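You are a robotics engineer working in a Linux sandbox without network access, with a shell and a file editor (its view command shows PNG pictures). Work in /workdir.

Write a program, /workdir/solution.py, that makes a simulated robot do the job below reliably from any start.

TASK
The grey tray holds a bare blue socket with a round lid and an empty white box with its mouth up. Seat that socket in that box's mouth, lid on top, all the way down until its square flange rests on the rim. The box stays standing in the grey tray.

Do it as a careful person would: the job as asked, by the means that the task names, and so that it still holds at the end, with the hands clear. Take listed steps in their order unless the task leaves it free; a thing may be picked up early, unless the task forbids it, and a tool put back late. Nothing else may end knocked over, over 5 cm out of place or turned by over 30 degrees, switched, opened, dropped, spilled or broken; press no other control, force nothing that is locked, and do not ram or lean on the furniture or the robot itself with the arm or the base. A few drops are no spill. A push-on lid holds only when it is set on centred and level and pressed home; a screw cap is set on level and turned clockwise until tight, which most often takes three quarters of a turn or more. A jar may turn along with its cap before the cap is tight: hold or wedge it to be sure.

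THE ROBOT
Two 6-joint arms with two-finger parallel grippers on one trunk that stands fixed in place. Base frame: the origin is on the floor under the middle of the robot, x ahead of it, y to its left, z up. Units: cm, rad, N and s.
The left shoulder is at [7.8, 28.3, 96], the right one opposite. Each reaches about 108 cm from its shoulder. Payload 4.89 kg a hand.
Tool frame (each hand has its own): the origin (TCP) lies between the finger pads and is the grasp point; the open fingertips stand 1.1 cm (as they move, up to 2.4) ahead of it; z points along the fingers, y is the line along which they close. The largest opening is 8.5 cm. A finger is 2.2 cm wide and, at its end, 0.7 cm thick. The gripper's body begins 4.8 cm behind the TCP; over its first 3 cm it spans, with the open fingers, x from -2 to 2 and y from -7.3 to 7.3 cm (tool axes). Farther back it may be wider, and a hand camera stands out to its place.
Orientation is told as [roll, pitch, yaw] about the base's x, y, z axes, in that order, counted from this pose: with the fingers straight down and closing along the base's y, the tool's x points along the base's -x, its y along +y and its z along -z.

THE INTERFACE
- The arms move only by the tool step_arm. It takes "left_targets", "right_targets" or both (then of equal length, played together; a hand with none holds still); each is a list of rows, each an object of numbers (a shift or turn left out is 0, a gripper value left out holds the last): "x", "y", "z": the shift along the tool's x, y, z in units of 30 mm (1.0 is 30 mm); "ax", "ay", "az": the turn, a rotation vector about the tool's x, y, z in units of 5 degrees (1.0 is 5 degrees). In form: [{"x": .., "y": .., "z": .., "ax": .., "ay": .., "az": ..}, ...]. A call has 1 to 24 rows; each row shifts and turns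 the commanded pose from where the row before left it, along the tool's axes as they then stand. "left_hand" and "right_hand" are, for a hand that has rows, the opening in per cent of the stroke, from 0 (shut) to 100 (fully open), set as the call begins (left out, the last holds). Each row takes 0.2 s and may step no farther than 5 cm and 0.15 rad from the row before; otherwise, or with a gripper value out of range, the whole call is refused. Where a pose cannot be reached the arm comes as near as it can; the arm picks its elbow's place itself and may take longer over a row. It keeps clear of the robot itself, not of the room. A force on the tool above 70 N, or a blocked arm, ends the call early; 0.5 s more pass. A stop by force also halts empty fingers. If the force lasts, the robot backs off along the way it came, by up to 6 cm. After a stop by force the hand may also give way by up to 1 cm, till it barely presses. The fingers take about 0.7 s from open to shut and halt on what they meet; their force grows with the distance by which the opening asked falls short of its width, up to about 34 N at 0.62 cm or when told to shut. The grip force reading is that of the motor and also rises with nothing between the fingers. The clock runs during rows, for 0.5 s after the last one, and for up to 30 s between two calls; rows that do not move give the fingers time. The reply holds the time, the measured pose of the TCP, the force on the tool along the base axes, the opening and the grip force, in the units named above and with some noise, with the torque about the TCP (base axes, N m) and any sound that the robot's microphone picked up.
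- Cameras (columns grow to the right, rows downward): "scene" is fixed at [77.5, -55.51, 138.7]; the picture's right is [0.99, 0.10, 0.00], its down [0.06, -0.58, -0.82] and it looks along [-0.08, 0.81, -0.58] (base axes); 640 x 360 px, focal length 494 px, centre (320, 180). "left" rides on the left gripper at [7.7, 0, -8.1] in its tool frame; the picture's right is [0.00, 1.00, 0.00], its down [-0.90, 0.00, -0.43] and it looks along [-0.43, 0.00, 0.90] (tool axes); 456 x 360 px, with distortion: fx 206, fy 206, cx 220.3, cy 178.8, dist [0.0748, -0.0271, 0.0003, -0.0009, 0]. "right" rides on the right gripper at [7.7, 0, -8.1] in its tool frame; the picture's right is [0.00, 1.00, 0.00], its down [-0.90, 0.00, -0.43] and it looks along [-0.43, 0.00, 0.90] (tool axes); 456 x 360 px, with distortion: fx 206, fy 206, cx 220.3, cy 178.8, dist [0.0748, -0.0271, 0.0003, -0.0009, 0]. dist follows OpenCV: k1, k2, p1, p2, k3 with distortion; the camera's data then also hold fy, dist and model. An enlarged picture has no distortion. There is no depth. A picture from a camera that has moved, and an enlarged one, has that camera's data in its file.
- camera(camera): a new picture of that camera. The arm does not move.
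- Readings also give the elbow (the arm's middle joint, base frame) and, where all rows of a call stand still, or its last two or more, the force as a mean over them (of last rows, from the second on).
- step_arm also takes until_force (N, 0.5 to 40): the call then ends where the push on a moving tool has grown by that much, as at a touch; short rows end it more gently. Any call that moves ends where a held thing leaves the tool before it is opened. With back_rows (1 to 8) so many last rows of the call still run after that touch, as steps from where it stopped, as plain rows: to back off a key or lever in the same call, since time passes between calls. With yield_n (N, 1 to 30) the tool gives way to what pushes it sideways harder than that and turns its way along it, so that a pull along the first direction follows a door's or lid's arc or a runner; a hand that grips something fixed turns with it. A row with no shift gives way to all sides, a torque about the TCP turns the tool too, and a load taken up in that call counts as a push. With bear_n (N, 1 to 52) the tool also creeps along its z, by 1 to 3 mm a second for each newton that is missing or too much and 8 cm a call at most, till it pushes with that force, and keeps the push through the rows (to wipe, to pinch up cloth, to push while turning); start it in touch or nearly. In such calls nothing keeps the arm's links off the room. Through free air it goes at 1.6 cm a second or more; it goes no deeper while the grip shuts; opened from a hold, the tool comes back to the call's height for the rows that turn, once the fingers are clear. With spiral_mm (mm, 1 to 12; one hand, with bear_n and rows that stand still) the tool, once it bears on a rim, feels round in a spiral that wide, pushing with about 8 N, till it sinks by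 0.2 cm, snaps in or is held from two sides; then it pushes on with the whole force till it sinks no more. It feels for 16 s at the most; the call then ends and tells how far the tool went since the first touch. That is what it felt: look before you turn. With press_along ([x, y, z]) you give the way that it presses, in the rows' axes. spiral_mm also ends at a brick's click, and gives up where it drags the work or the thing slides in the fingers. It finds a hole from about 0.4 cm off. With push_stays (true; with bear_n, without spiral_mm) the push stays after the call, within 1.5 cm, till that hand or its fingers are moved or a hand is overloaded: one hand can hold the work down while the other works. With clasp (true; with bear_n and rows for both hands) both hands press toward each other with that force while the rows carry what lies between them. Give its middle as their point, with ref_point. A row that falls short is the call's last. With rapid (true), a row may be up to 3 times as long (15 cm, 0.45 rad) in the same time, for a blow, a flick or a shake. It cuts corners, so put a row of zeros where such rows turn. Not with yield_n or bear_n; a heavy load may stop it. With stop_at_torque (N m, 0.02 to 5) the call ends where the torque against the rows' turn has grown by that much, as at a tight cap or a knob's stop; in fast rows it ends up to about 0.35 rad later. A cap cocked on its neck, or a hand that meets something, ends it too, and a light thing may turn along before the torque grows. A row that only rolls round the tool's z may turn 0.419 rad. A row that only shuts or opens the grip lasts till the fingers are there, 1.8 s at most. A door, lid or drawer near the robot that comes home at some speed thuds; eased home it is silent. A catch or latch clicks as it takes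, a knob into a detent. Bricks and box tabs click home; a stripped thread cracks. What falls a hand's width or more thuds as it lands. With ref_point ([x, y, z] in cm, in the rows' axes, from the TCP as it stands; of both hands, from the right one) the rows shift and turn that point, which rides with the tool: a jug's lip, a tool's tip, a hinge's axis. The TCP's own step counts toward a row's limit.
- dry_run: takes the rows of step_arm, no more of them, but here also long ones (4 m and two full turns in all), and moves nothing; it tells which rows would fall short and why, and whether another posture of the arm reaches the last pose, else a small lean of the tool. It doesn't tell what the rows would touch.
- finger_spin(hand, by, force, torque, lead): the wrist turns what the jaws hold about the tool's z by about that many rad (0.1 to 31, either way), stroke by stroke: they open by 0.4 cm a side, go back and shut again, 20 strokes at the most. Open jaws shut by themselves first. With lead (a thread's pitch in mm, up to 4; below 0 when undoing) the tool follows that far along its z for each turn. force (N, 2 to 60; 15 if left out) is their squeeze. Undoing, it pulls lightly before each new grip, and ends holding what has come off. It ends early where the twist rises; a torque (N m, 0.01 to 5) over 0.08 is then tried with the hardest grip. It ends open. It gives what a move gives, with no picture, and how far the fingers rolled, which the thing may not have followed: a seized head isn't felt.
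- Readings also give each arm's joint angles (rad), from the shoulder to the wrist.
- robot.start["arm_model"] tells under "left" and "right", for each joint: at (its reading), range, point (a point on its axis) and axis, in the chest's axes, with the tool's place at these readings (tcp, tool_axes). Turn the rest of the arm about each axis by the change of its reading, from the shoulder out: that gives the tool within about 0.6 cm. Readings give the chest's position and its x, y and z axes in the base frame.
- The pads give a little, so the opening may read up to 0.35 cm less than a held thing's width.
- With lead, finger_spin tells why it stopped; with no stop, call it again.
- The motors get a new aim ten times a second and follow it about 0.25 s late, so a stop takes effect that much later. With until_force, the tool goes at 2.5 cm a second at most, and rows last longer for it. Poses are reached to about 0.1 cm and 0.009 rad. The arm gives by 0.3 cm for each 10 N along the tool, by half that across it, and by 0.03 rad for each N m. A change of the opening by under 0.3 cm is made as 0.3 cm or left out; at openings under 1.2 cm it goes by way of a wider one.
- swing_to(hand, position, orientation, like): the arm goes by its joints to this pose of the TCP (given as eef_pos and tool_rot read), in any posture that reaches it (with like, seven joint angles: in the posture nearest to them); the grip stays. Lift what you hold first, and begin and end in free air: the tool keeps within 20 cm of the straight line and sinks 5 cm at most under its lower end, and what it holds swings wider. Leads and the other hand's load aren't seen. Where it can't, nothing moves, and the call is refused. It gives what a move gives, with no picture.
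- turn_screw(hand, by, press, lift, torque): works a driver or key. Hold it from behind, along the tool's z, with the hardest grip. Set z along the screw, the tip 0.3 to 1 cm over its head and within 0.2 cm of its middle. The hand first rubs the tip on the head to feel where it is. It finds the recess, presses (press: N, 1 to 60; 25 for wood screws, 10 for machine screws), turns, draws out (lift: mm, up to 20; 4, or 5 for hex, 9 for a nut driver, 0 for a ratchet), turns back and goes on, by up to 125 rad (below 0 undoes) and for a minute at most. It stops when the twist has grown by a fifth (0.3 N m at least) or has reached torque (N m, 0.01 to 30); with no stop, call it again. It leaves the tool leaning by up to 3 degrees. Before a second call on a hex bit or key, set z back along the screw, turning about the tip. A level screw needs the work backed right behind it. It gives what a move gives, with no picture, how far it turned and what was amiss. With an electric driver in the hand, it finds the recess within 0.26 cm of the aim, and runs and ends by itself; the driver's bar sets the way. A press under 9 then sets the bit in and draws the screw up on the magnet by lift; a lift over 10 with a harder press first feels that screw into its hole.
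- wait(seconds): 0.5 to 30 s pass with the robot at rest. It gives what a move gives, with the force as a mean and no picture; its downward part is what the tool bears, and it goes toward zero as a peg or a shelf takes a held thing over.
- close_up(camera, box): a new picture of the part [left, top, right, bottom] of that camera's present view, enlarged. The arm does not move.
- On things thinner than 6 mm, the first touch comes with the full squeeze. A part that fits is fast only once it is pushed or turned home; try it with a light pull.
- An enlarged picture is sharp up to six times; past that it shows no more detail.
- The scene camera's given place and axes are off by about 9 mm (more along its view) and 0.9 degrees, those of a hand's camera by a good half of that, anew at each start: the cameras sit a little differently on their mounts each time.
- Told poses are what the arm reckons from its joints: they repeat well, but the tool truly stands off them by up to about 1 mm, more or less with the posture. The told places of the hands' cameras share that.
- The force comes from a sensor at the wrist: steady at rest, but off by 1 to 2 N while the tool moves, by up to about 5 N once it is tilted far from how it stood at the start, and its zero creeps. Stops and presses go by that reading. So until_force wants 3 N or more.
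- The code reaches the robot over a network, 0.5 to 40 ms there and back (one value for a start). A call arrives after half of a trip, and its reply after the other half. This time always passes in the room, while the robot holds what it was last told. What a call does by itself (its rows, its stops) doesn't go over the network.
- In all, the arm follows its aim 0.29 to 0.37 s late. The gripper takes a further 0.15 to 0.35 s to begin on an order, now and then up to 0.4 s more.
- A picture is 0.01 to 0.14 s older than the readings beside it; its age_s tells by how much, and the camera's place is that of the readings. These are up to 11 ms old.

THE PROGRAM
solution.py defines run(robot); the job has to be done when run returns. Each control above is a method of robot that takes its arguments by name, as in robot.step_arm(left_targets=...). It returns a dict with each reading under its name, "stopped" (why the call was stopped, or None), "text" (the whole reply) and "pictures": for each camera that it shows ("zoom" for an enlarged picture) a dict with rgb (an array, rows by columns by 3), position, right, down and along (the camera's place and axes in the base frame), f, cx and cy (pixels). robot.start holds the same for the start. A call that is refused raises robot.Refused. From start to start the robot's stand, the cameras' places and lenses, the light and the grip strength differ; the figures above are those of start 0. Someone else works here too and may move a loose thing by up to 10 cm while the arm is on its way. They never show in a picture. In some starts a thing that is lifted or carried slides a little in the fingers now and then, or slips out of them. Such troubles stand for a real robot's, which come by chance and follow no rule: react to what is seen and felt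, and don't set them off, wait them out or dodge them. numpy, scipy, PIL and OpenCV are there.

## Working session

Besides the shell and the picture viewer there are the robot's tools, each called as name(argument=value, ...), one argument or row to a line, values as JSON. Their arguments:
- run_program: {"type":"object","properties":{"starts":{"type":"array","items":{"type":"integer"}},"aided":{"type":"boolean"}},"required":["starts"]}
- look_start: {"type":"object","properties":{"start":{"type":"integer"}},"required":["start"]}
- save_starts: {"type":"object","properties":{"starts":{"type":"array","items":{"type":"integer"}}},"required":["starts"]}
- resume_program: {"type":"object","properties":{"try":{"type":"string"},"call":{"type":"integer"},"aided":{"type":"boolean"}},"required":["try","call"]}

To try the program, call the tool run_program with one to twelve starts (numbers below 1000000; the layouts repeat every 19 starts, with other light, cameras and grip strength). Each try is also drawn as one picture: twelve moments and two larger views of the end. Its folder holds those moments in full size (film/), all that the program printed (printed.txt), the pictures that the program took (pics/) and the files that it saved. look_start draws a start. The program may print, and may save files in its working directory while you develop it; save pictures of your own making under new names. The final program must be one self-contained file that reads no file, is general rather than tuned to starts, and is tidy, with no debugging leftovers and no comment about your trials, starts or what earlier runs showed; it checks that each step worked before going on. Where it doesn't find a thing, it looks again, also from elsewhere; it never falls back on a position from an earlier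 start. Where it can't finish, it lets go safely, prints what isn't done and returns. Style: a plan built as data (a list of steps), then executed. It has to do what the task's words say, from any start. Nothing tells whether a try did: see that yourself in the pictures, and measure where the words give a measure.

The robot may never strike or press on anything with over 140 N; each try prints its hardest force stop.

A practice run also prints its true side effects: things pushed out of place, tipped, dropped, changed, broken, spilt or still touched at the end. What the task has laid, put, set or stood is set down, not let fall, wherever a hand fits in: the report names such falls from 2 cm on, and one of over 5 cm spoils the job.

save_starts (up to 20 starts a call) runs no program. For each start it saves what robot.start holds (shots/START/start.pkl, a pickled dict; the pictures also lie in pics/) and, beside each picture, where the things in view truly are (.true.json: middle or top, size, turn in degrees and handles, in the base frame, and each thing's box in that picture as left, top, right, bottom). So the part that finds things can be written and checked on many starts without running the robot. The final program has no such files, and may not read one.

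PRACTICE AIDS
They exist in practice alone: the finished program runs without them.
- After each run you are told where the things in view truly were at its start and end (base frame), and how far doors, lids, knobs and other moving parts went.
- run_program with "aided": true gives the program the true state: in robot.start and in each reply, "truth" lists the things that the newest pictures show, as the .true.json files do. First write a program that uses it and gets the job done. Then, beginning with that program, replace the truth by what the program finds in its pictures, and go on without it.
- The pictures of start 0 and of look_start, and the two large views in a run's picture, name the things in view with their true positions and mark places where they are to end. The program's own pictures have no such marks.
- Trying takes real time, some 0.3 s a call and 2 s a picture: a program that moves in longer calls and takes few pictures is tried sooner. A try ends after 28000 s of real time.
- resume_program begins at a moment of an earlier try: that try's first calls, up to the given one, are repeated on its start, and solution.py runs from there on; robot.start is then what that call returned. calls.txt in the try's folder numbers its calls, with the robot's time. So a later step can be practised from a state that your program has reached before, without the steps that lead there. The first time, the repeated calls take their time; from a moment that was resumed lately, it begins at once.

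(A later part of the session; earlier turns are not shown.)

View /workdir/runs/019_start61/film.png

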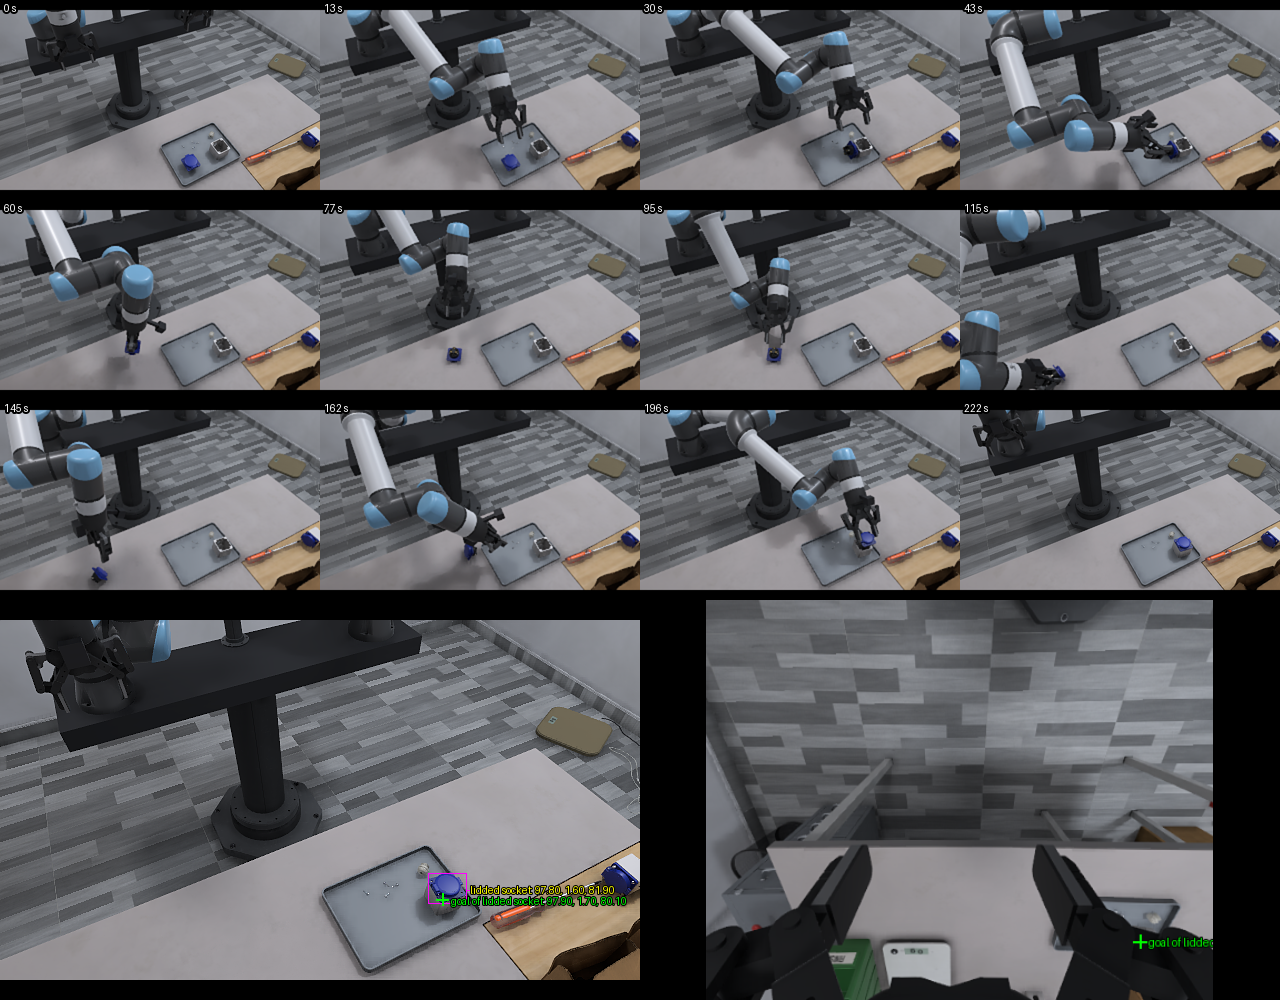

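run_program(
  starts=[200,201,202,203,204,205,206,207,208,209,210,211],
)

```text
start 200: the program ran to its end; ended at 73 s after 59 calls; force stops 0; side effects: none; picture: runs/020_start200/film.png
truly, at the start (base frame, cm): lidded socket middle [98.1, -6.6, 80.1], turned -90.0 degrees; socket box mouth top [98.0, 5.4, 80.1], turned -90.0 degrees; cable gland middle [91.1, 7.2, 79.2], turned 125.0 degrees
truly, at the end (base frame, cm): lidded socket middle [98.1, 5.5, 81.9], turned -91.0 degrees; socket box mouth top [98.0, 5.4, 80.1], turned -90.0 degrees
truly, parts that move: socket lid turns from 0 (shut) to 115 (open) degrees: -0 at the start, -0 to -0 on the way, -0 at the end; gasket carton front flap turns from -90 (shut) to 8 (open) degrees: 8 at the start, 8 to 8 on the way, 8 at the end; gasket carton right flap turns from -90 (shut) to 0 (open) degrees: 0 at the start, 0 to 0 on the way, 0 at the end; socket lid turns from 0 (shut) to 115 (open) degrees: -0 at the start, -0 to -0 on the way, -0 at the end; socket lid turns from 0 (shut) to 115 (open) degrees: -0 at the start, -0 to -0 on the way, -0 at the end; socket lid turns from 0 (shut) to 115 (open) degrees: -0 at the start, -0 to -0 on the way, -0 at the end; socket lid turns from 0 (shut) to 115 (open) degrees: -0 at the start, -0 to -0 on the way, -0 at the end; socket lid turns from 0 (shut) to 115 (open) degrees: -0 at the start, -0 to -0 on the way, -0 at the end
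carry the socket: the right hand's move ended early (stopped in row 10 (right hand): the held thing left the tool; the commanded pose is now the measured one)
The socket is seated in the box.

start 201: the program ran to its end; ended at 44 s after 35 calls; force stops 0; side effects: none; picture: runs/020_start201/film.png
truly, at the start (base frame, cm): lidded socket middle [98.1, -6.6, 80.1], turned -90.0 degrees; socket box mouth top [98.0, 5.4, 80.1], turned -90.0 degrees; cable gland middle [91.1, 7.2, 79.2], turned 125.0 degrees
truly, at the end (base frame, cm): lidded socket middle [98.1, 5.4, 81.9], turned -90.0 degrees; socket box mouth top [98.0, 5.4, 80.1], turned -90.0 degrees
truly, parts that move: socket lid turns from 0 (shut) to 115 (open) degrees: -0 at the start, -0 to -0 on the way, -0 at the end; gasket carton front flap turns from -90 (shut) to 8 (open) degrees: 8 at the start, 8 to 8 on the way, 8 at the end; gasket carton right flap turns from -90 (shut) to 0 (open) degrees: 0 at the start, 0 to 0 on the way, 0 at the end; socket lid turns from 0 (shut) to 115 (open) degrees: -0 at the start, -0 to -0 on the way, -0 at the end; socket lid turns from 0 (shut) to 115 (open) degrees: -0 at the start, -0 to -0 on the way, -0 at the end; socket lid turns from 0 (shut) to 115 (open) degrees: -0 at the start, -0 to -0 on the way, -0 at the end; socket lid turns from 0 (shut) to 115 (open) degrees: -0 at the start, -0 to -0 on the way, -0 at the end; socket lid turns from 0 (shut) to 115 (open) degrees: -0 at the start, -0 to -0 on the way, -0 at the end
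The socket is seated in the box.

start 202: the program ran to its end; ended at 83 s after 57 calls; force stops 0; side effects: none; picture: runs/020_start202/film.png
truly, at the start (base frame, cm): lidded socket middle [98.1, -6.6, 80.1], turned -90.0 degrees; socket box mouth top [98.0, 5.4, 80.1], turned -90.0 degrees
truly, at the end (base frame, cm): lidded socket middle [98.0, 5.1, 81.9], turned -180.0 degrees; socket box mouth top [98.0, 5.4, 80.1], turned -90.0 degrees
truly, parts that move: socket lid turns from 0 (shut) to 115 (open) degrees: -0 at the start, -0 to -0 on the way, -0 at the end; socket lid turns from 0 (shut) to 115 (open) degrees: -0 at the start, -0 to -0 on the way, -0 at the end; gasket carton front flap turns from -90 (shut) to 8 (open) degrees: 8 at the start, 8 to 8 on the way, 8 at the end; gasket carton right flap turns from -90 (shut) to 0 (open) degrees: 0 at the start, 0 to 0 on the way, 0 at the end; socket lid turns from 0 (shut) to 115 (open) degrees: -0 at the start, -0 to -0 on the way, -0 at the end; socket lid turns from 0 (shut) to 115 (open) degrees: -0 at the start, -0 to -0 on the way, -0 at the end; socket lid turns from 0 (shut) to 115 (open) degrees: -0 at the start, -0 to -0 on the way, -0 at the end; socket lid turns from 0 (shut) to 115 (open) degrees: -0 at the start, -0 to -0 on the way, -0 at the end
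carry the socket: the right hand's move ended early (stopped in row 8 (right hand): the held thing left the tool; the commanded pose is now the measured one)
The socket is seated in the box.

start 203: the program ran to its end; ended at 70 s after 46 calls; force stops 0; side effects: none; picture: runs/020_start203/film.png
truly, at the start (base frame, cm): lidded socket middle [98.1, -6.6, 80.1], turned -90.0 degrees; socket box mouth top [98.0, 5.4, 80.1], turned -90.0 degrees
truly, at the end (base frame, cm): lidded socket middle [98.1, 5.5, 81.9], turned -90.0 degrees; socket box mouth top [98.0, 5.4, 80.1], turned -90.0 degrees
truly, parts that move: socket lid turns from 0 (shut) to 115 (open) degrees: -0 at the start, -0 to -0 on the way, -0 at the end; gasket carton front flap turns from -90 (shut) to 8 (open) degrees: 8 at the start, 8 to 8 on the way, 8 at the end; gasket carton right flap turns from -90 (shut) to 0 (open) degrees: 0 at the start, 0 to 0 on the way, 0 at the end; socket lid turns from 0 (shut) to 115 (open) degrees: -0 at the start, -0 to -0 on the way, -0 at the end; socket lid turns from 0 (shut) to 115 (open) degrees: -0 at the start, -0 to -0 on the way, -0 at the end; socket lid turns from 0 (shut) to 115 (open) degrees: -0 at the start, -0 to -0 on the way, -0 at the end; socket lid turns from 0 (shut) to 115 (open) degrees: -0 at the start, -0 to -0 on the way, -0 at the end; socket lid turns from 0 (shut) to 115 (open) degrees: -0 at the start, -0 to -0 on the way, -0 at the end
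approach the socket: the socket is no longer where it was
The socket is seated in the box.

start 204: the program ran to its end; ended at 44 s after 34 calls; force stops 0; side effects: none; picture: runs/020_start204/film.png
truly, at the start (base frame, cm): lidded socket middle [98.1, -6.6, 80.1], turned -90.0 degrees; socket box mouth top [98.0, 5.4, 80.1], turned -90.0 degrees; cable gland middle [91.1, 7.2, 79.2], turned 125.0 degrees; socket box middle [98.0, 5.4, 80.4], turned -90.0 degrees
truly, at the end (base frame, cm): lidded socket middle [98.1, 5.4, 81.9], turned -90.0 degrees; socket box mouth top [98.0, 5.4, 80.1], turned -90.0 degrees
truly, parts that move: socket lid turns from 0 (shut) to 115 (open) degrees: -0 at the start, -0 to -0 on the way, -0 at the end; gasket carton front flap turns from -90 (shut) to 8 (open) degrees: 8 at the start, 8 to 8 on the way, 8 at the end; gasket carton right flap turns from -90 (shut) to 0 (open) degrees: 0 at the start, 0 to 0 on the way, 0 at the end; socket lid turns from 0 (shut) to 115 (open) degrees: -0 at the start, -0 to -0 on the way, -0 at the end; socket lid turns from 0 (shut) to 115 (open) degrees: -0 at the start, -0 to -0 on the way, -0 at the end; socket lid turns from 0 (shut) to 115 (open) degrees: -0 at the start, -0 to -0 on the way, -0 at the end; socket lid turns from 0 (shut) to 115 (open) degrees: -0 at the start, -0 to -0 on the way, -0 at the end; socket lid turns from 0 (shut) to 115 (open) degrees: -0 at the start, -0 to -0 on the way, -0 at the end
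The socket is seated in the box.

start 205: the program ran to its end; ended at 45 s after 34 calls; force stops 0; side effects: none; picture: runs/020_start205/film.png
truly, at the start (base frame, cm): lidded socket middle [98.1, -6.6, 80.1], turned -90.0 degrees; socket box mouth top [98.0, 5.4, 80.1], turned -90.0 degrees
truly, at the end (base frame, cm): lidded socket middle [98.1, 5.3, 81.9], turned -90.0 degrees; socket box mouth top [98.0, 5.4, 80.1], turned -90.0 degrees
truly, parts that move: socket lid turns from 0 (shut) to 115 (open) degrees: -0 at the start, -0 to -0 on the way, -0 at the end; gasket carton front flap turns from -90 (shut) to 8 (open) degrees: 8 at the start, 8 to 8 on the way, 8 at the end; gasket carton right flap turns from -90 (shut) to 0 (open) degrees: 0 at the start, 0 to 0 on the way, 0 at the end; socket lid turns from 0 (shut) to 115 (open) degrees: -0 at the start, -0 to -0 on the way, -0 at the end; socket lid turns from 0 (shut) to 115 (open) degrees: -0 at the start, -0 to -0 on the way, -0 at the end; socket lid turns from 0 (shut) to 115 (open) degrees: -0 at the start, -0 to -0 on the way, -0 at the end; socket lid turns from 0 (shut) to 115 (open) degrees: -0 at the start, -0 to -0 on the way, -0 at the end; socket lid turns from 0 (shut) to 115 (open) degrees: -0 at the start, -0 to -0 on the way, -0 at the end
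The socket is seated in the box.

start 206: the program ran to its end; ended at 188 s after 127 calls; force stops 0; side effects: none; picture: runs/020_start206/film.png
truly, at the start (base frame, cm): lidded socket middle [98.1, -6.6, 80.1], turned -90.0 degrees; socket box mouth top [98.0, 5.4, 80.1], turned -90.0 degrees
truly, at the end (base frame, cm): lidded socket middle [98.4, 6.2, 81.9], turned -6.0 degrees; socket box mouth top [98.3, 6.2, 80.1], turned -96.0 degrees
truly, parts that move: socket lid turns from 0 (shut) to 115 (open) degrees: -0 at the start, -0 to -0 on the way, -0 at the end; gasket carton front flap turns from -90 (shut) to 8 (open) degrees: 8 at the start, 8 to 8 on the way, 8 at the end; gasket carton right flap turns from -90 (shut) to 0 (open) degrees: 0 at the start, 0 to 0 on the way, 0 at the end; socket lid turns from 0 (shut) to 115 (open) degrees: -0 at the start, -0 to -0 on the way, -0 at the end; socket lid turns from 0 (shut) to 115 (open) degrees: -0 at the start, -0 to -0 on the way, -0 at the end; socket lid turns from 0 (shut) to 115 (open) degrees: -0 at the start, -0 to -0 on the way, -0 at the end; socket lid turns from 0 (shut) to 115 (open) degrees: -0 at the start, -0 to -0 on the way, -0 at the end; socket lid turns from 0 (shut) to 115 (open) degrees: -0 at the start, -0 to -0 on the way, -0 at the end
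lift the socket: the right hand's move ended early (stopped in row 5 (right hand): the held thing left the tool; the commanded pose is now the measured one)
carry the socket: the right hand's move ended early (stopped in row 8 (right hand): the held thing left the tool; the commanded pose is now the measured one)
carry the socket: the right hand's move ended early (stopped in row 8 (right hand): the held thing left the tool; the commanded pose is now the measured one)
check the seat: the socket is not seated yet
The socket is seated in the box.

start 207: the program ran to its end; ended at 46 s after 35 calls; force stops 0; side effects: none; picture: runs/020_start207/film.png
truly, at the start (base frame, cm): lidded socket middle [98.1, -6.6, 80.1], turned -90.0 degrees; socket box mouth top [98.0, 5.4, 80.1], turned -90.0 degrees
truly, at the end (base frame, cm): lidded socket middle [98.1, 5.4, 81.9], turned -90.0 degrees; socket box mouth top [98.0, 5.4, 80.1], turned -90.0 degrees
truly, parts that move: socket lid turns from 0 (shut) to 115 (open) degrees: -0 at the start, -0 to -0 on the way, -0 at the end; gasket carton right flap turns from -90 (shut) to 0 (open) degrees: 0 at the start, 0 to 0 on the way, 0 at the end; gasket carton front flap turns from -90 (shut) to 8 (open) degrees: 8 at the start, 8 to 8 on the way, 8 at the end; socket lid turns from 0 (shut) to 115 (open) degrees: -0 at the start, -0 to -0 on the way, -0 at the end; socket lid turns from 0 (shut) to 115 (open) degrees: -0 at the start, -0 to -0 on the way, -0 at the end; socket lid turns from 0 (shut) to 115 (open) degrees: -0 at the start, -0 to -0 on the way, -0 at the end; socket lid turns from 0 (shut) to 115 (open) degrees: -0 at the start, -0 to -0 on the way, -0 at the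 end; socket lid turns from 0 (shut) to 115 (open) degrees: -0 at the start, -0 to -0 on the way, -0 at the end
The socket is seated in the box.

start 208: the program ran to its end; ended at 57 s after 46 calls; force stops 0; side effects: none; picture: runs/020_start208/film.png
truly, at the start (base frame, cm): lidded socket middle [98.1, -6.6, 80.1], turned -90.0 degrees; socket box mouth top [98.0, 5.4, 80.1], turned -90.0 degrees
truly, at the end (base frame, cm): lidded socket middle [98.1, 5.4, 81.9], turned -90.0 degrees; socket box mouth top [98.0, 5.4, 80.1], turned -90.0 degrees
truly, parts that move: socket lid turns from 0 (shut) to 115 (open) degrees: -0 at the start, -0 to -0 on the way, -0 at the end; gasket carton front flap turns from -90 (shut) to 8 (open) degrees: 8 at the start, 8 to 8 on the way, 8 at the end; gasket carton right flap turns from -90 (shut) to 0 (open) degrees: 0 at the start, 0 to 0 on the way, 0 at the end; socket lid turns from 0 (shut) to 115 (open) degrees: -0 at the start, -0 to -0 on the way, -0 at the end; socket lid turns from 0 (shut) to 115 (open) degrees: -0 at the start, -0 to -0 on the way, -0 at the end; socket lid turns from 0 (shut) to 115 (open) degrees: -0 at the start, -0 to -0 on the way, -0 at the end; socket lid turns from 0 (shut) to 115 (open) degrees: -0 at the start, -0 to -0 on the way, -0 at the end; socket lid turns from 0 (shut) to 115 (open) degrees: -0 at the start, -0 to -0 on the way, -0 at the end
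approach the socket: the socket is no longer where it was
The socket is seated in the box.

start 209: the program ran to its end; ended at 45 s after 36 calls; force stops 0; side effects: none; picture: runs/020_start209/film.png
truly, at the start (base frame, cm): lidded socket middle [93.1, -1.6, 80.1], turned -90.0 degrees; socket box mouth top [93.0, 10.4, 80.1], turned -90.0 degrees; cable gland middle [86.1, 12.2, 79.2], turned 125.0 degrees
truly, at the end (base frame, cm): lidded socket middle [93.1, 10.4, 81.9], turned -90.0 degrees; socket box mouth top [93.0, 10.4, 80.1], turned -90.0 degrees
truly, parts that move: socket lid turns from 0 (shut) to 115 (open) degrees: -0 at the start, -0 to -0 on the way, -0 at the end; gasket carton front flap turns from -90 (shut) to 8 (open) degrees: 8 at the start, 8 to 8 on the way, 8 at the end; gasket carton right flap turns from -90 (shut) to 0 (open) degrees: 0 at the start, 0 to 0 on the way, 0 at the end; socket lid turns from 0 (shut) to 115 (open) degrees: -0 at the start, -0 to -0 on the way, -0 at the end; socket lid turns from 0 (shut) to 115 (open) degrees: -0 at the start, -0 to -0 on the way, -0 at the end; socket lid turns from 0 (shut) to 115 (open) degrees: -0 at the start, -0 to -0 on the way, -0 at the end; socket lid turns from 0 (shut) to 115 (open) degrees: -0 at the start, -0 to -0 on the way, -0 at the end; gasket carton left flap turns from -90 (shut) to 0 (open) degrees: -15 at the start, -15 to -15 on the way, -15 at the end
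The socket is seated in the box.

start 210: the program ran to its end; ended at 45 s after 34 calls; force stops 0; side effects: none; picture: runs/020_start210/film.png
truly, at the start (base frame, cm): lidded socket middle [98.1, -11.6, 80.1], turned -90.0 degrees; socket box mouth top [98.0, 0.4, 80.1], turned -90.0 degrees; cable gland middle [91.1, 2.2, 79.2], turned 125.0 degrees
truly, at the end (base frame, cm): lidded socket middle [98.1, 0.4, 81.9], turned -90.0 degrees; socket box mouth top [98.0, 0.4, 80.1], turned -90.0 degrees
truly, parts that move: socket lid turns from 0 (shut) to 115 (open) degrees: -0 at the start, -0 to -0 on the way, -0 at the end; gasket carton front flap turns from -90 (shut) to 8 (open) degrees: 8 at the start, 8 to 8 on the way, 8 at the end; gasket carton right flap turns from -90 (shut) to 0 (open) degrees: 0 at the start, 0 to 0 on the way, 0 at the end; socket lid turns from 0 (shut) to 115 (open) degrees: -0 at the start, -0 to -0 on the way, -0 at the end; socket lid turns from 0 (shut) to 115 (open) degrees: -0 at the start, -0 to -0 on the way, -0 at the end; socket lid turns from 0 (shut) to 115 (open) degrees: -0 at the start, -0 to -0 on the way, -0 at the end; socket lid turns from 0 (shut) to 115 (open) degrees: -0 at the start, -0 to -0 on the way, -0 at the end; socket lid turns from 0 (shut) to 115 (open) degrees: -0 at the start, -0 to -0 on the way, -0 at the end
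The socket is seated in the box.

start 211: the program ran to its end; ended at 57 s after 46 calls; force stops 0; side effects: none; picture: runs/020_start211/film.png
truly, at the start (base frame, cm): lidded socket middle [98.1, -6.6, 80.1], turned -90.0 degrees; socket box mouth top [98.0, 5.4, 80.1], turned -90.0 degrees; cable gland middle [91.1, 7.2, 79.2], turned 125.0 degrees; socket box middle [98.0, 5.4, 80.4], turned -90.0 degrees
truly, at the end (base frame, cm): lidded socket middle [98.1, 5.4, 81.9], turned -90.0 degrees; socket box mouth top [98.0, 5.4, 80.1], turned -90.0 degrees
truly, parts that move: socket lid turns from 0 (shut) to 115 (open) degrees: -0 at the start, -0 to -0 on the way, -0 at the end; gasket carton front flap turns from -90 (shut) to 8 (open) degrees: 8 at the start, 8 to 8 on the way, 8 at the end; gasket carton right flap turns from -90 (shut) to 0 (open) degrees: 0 at the start, 0 to 0 on the way, 0 at the end; socket lid turns from 0 (shut) to 115 (open) degrees: -0 at the start, -0 to -0 on the way, -0 at the end; socket lid turns from 0 (shut) to 115 (open) degrees: -0 at the start, -0 to -0 on the way, -0 at the end; socket lid turns from 0 (shut) to 115 (open) degrees: -0 at the start, -0 to -0 on the way, -0 at the end; socket lid turns from 0 (shut) to 115 (open) degrees: -0 at the start, -0 to -0 on the way, -0 at the end; gasket carton back flap turns from -90 (shut) to 0 (open) degrees: -1.6 at the start, -1.6 to -1.6 on the way, -1.6 at the end
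approach the socket: the socket is no longer where it was
The socket is seated in the box.
```

View /workdir/runs/020_start202/film.png

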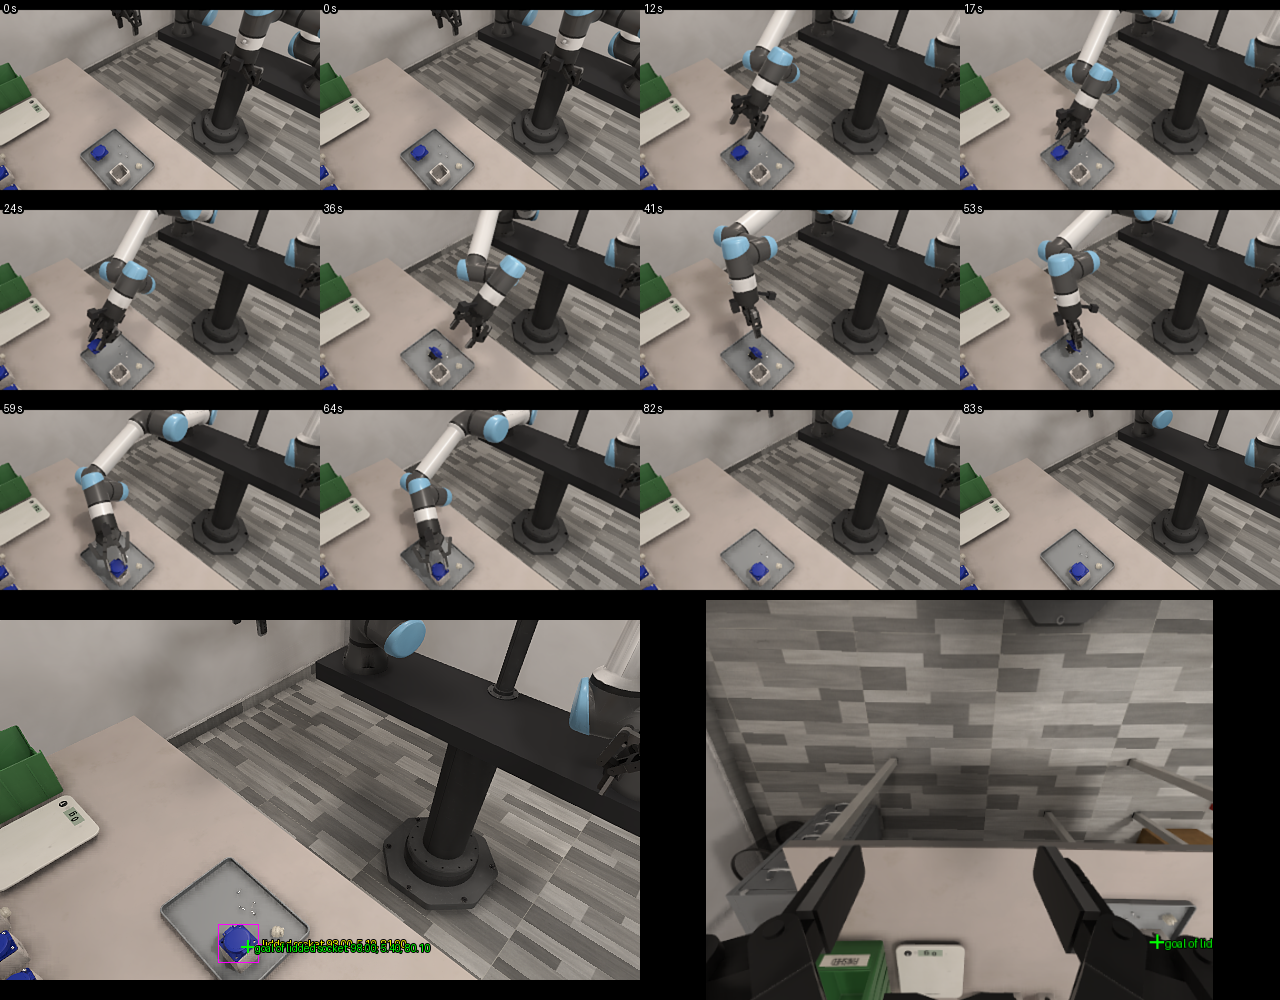

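View /workdir/runs/020_start206/film.png

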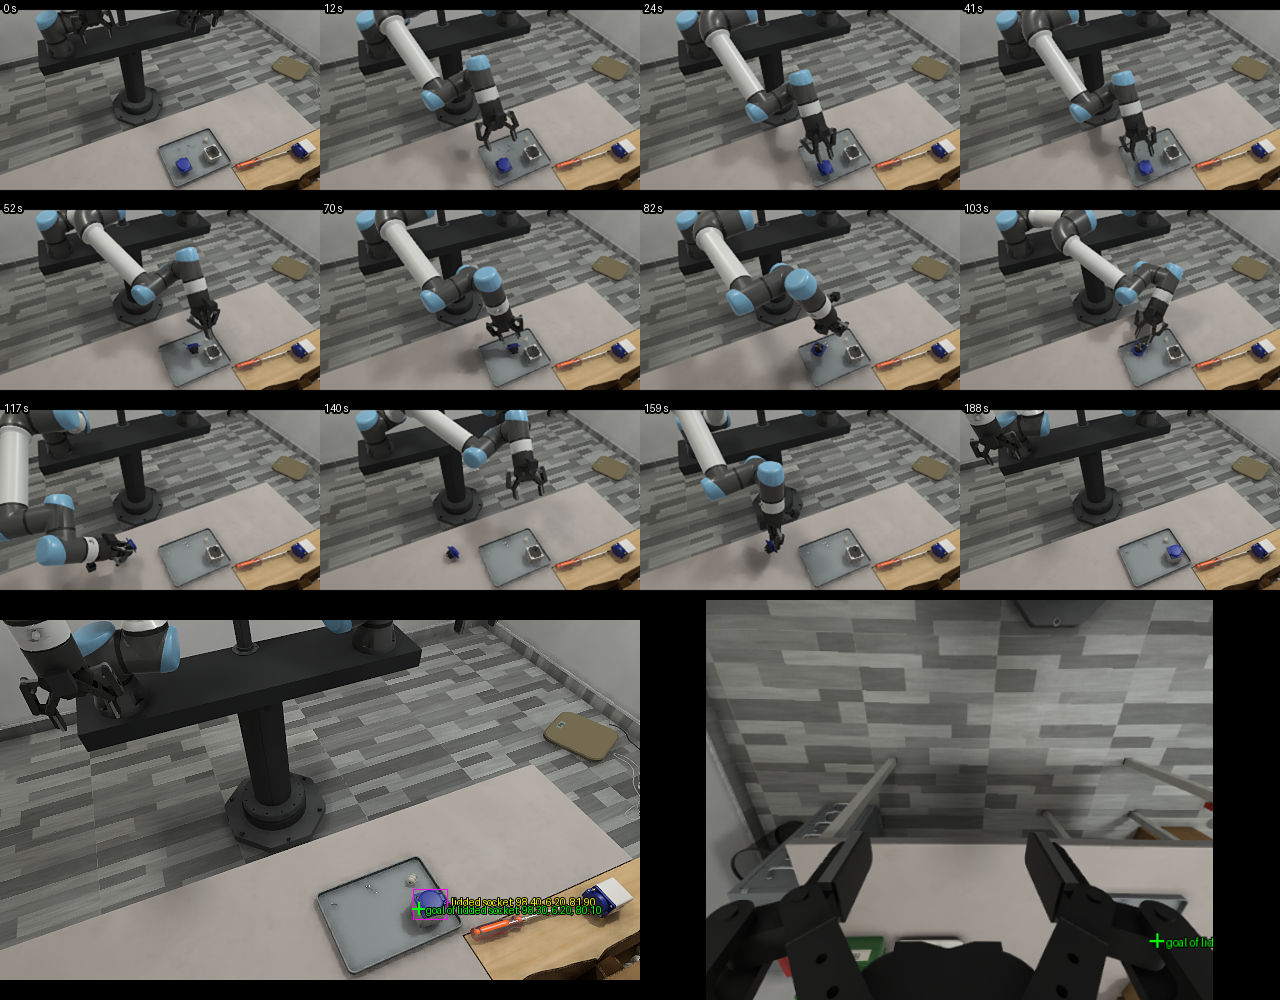

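```bash
cd /workdir && for s in 200 202; do echo == $s; cut -c1-170 runs/020_start$s/calls.txt | tail -42; done; ls runs/020_start202/pics | tail -8
```

```text
== 200
18 21.7 s close_up
19 23.7 s step_arm
20 23.7 s close_up
21 23.8 s close_up
22 26.4 s step_arm
23 27.9 s wait
24 29.5 s step_arm
25 32.0 s step_arm
26 33.1 s swing_to
27 34.2 s wait
28 34.2 s camera
29 34.2 s close_up
30 36.6 s swing_to
31 37.6 s wait
32 40.1 s step_arm
33 41.8 s step_arm
34 41.8 s close_up
35 43.2 s step_arm
36 45.9 s step_arm
37 47.9 s step_arm
38 47.9 s close_up
39 49.7 s step_arm
40 49.7 s close_up
41 49.8 s close_up
42 50.1 s camera
43 52.5 s step_arm
44 52.5 s close_up
45 52.6 s close_up
46 55.1 s step_arm
47 55.1 s close_up
48 58.3 s step_arm
49 59.5 s step_arm
50 59.5 s close_up
51 61.4 s step_arm
52 63.5 s step_arm
53 64.6 s swing_to
54 65.6 s wait
55 67.7 s step_arm
56 67.7 s camera
57 67.8 s close_up
58 71.8 s swing_to
59 72.8 s wait
== 202
16 20.1 s step_arm
17 22.0 s step_arm
18 22.0 s close_up
19 24.0 s step_arm
20 24.0 s close_up
21 24.1 s close_up
22 26.4 s step_arm
23 27.9 s wait
24 29.6 s step_arm
25 32.1 s step_arm
26 33.3 s swing_to
27 34.3 s wait
28 34.3 s camera
29 34.3 s close_up
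30 35.6 s close_up
31 40.2 s swing_to
32 41.3 s wait
33 43.4 s step_arm
34 45.2 s step_arm
35 45.3 s close_up
36 46.6 s step_arm
37 49.3 s step_arm
38 51.4 s step_arm
39 51.4 s close_up
40 53.4 s step_arm
41 53.4 s close_up
42 53.5 s close_up
43 58.8 s step_arm
44 58.8 s close_up
45 60.6 s step_arm
46 60.6 s close_up
47 63.8 s step_arm
48 63.8 s close_up
49 65.8 s step_arm
50 67.9 s step_arm
51 74.5 s swing_to
52 75.5 s wait
53 77.4 s step_arm
54 77.5 s camera
55 77.5 s close_up
56 81.6 s swing_to
57 82.6 s wait
056_zoom.json
056_zoom.png
059_zoom.json
059_zoom.png
066_right.json
066_right.png
067_zoom.json
067_zoom.png
```

```bash
cd /workdir && python - <<'EOF'
import glob, cv2, numpy as np
tiles=[]
for s in range(200,212):
    f=sorted(glob.glob(f'runs/020_start{s}/pics/*_zoom.png'))[-1]
    im=cv2.imread(f); h,w=im.shape[:2]
    im=cv2.resize(im[h//6:h*5//6+h//12, w//5:w*4//5],(340,330),interpolation=cv2.INTER_AREA)
    cv2.putText(im,str(s),(6,22),0,0.7,(0,255,255),2); tiles.append(im)
cv2.imwrite('work/final_closeups.png',np.vstack([np.hstack(tiles[i:i+4]) for i in (0,4,8)]))
EOF
```

```text
(no output)
```

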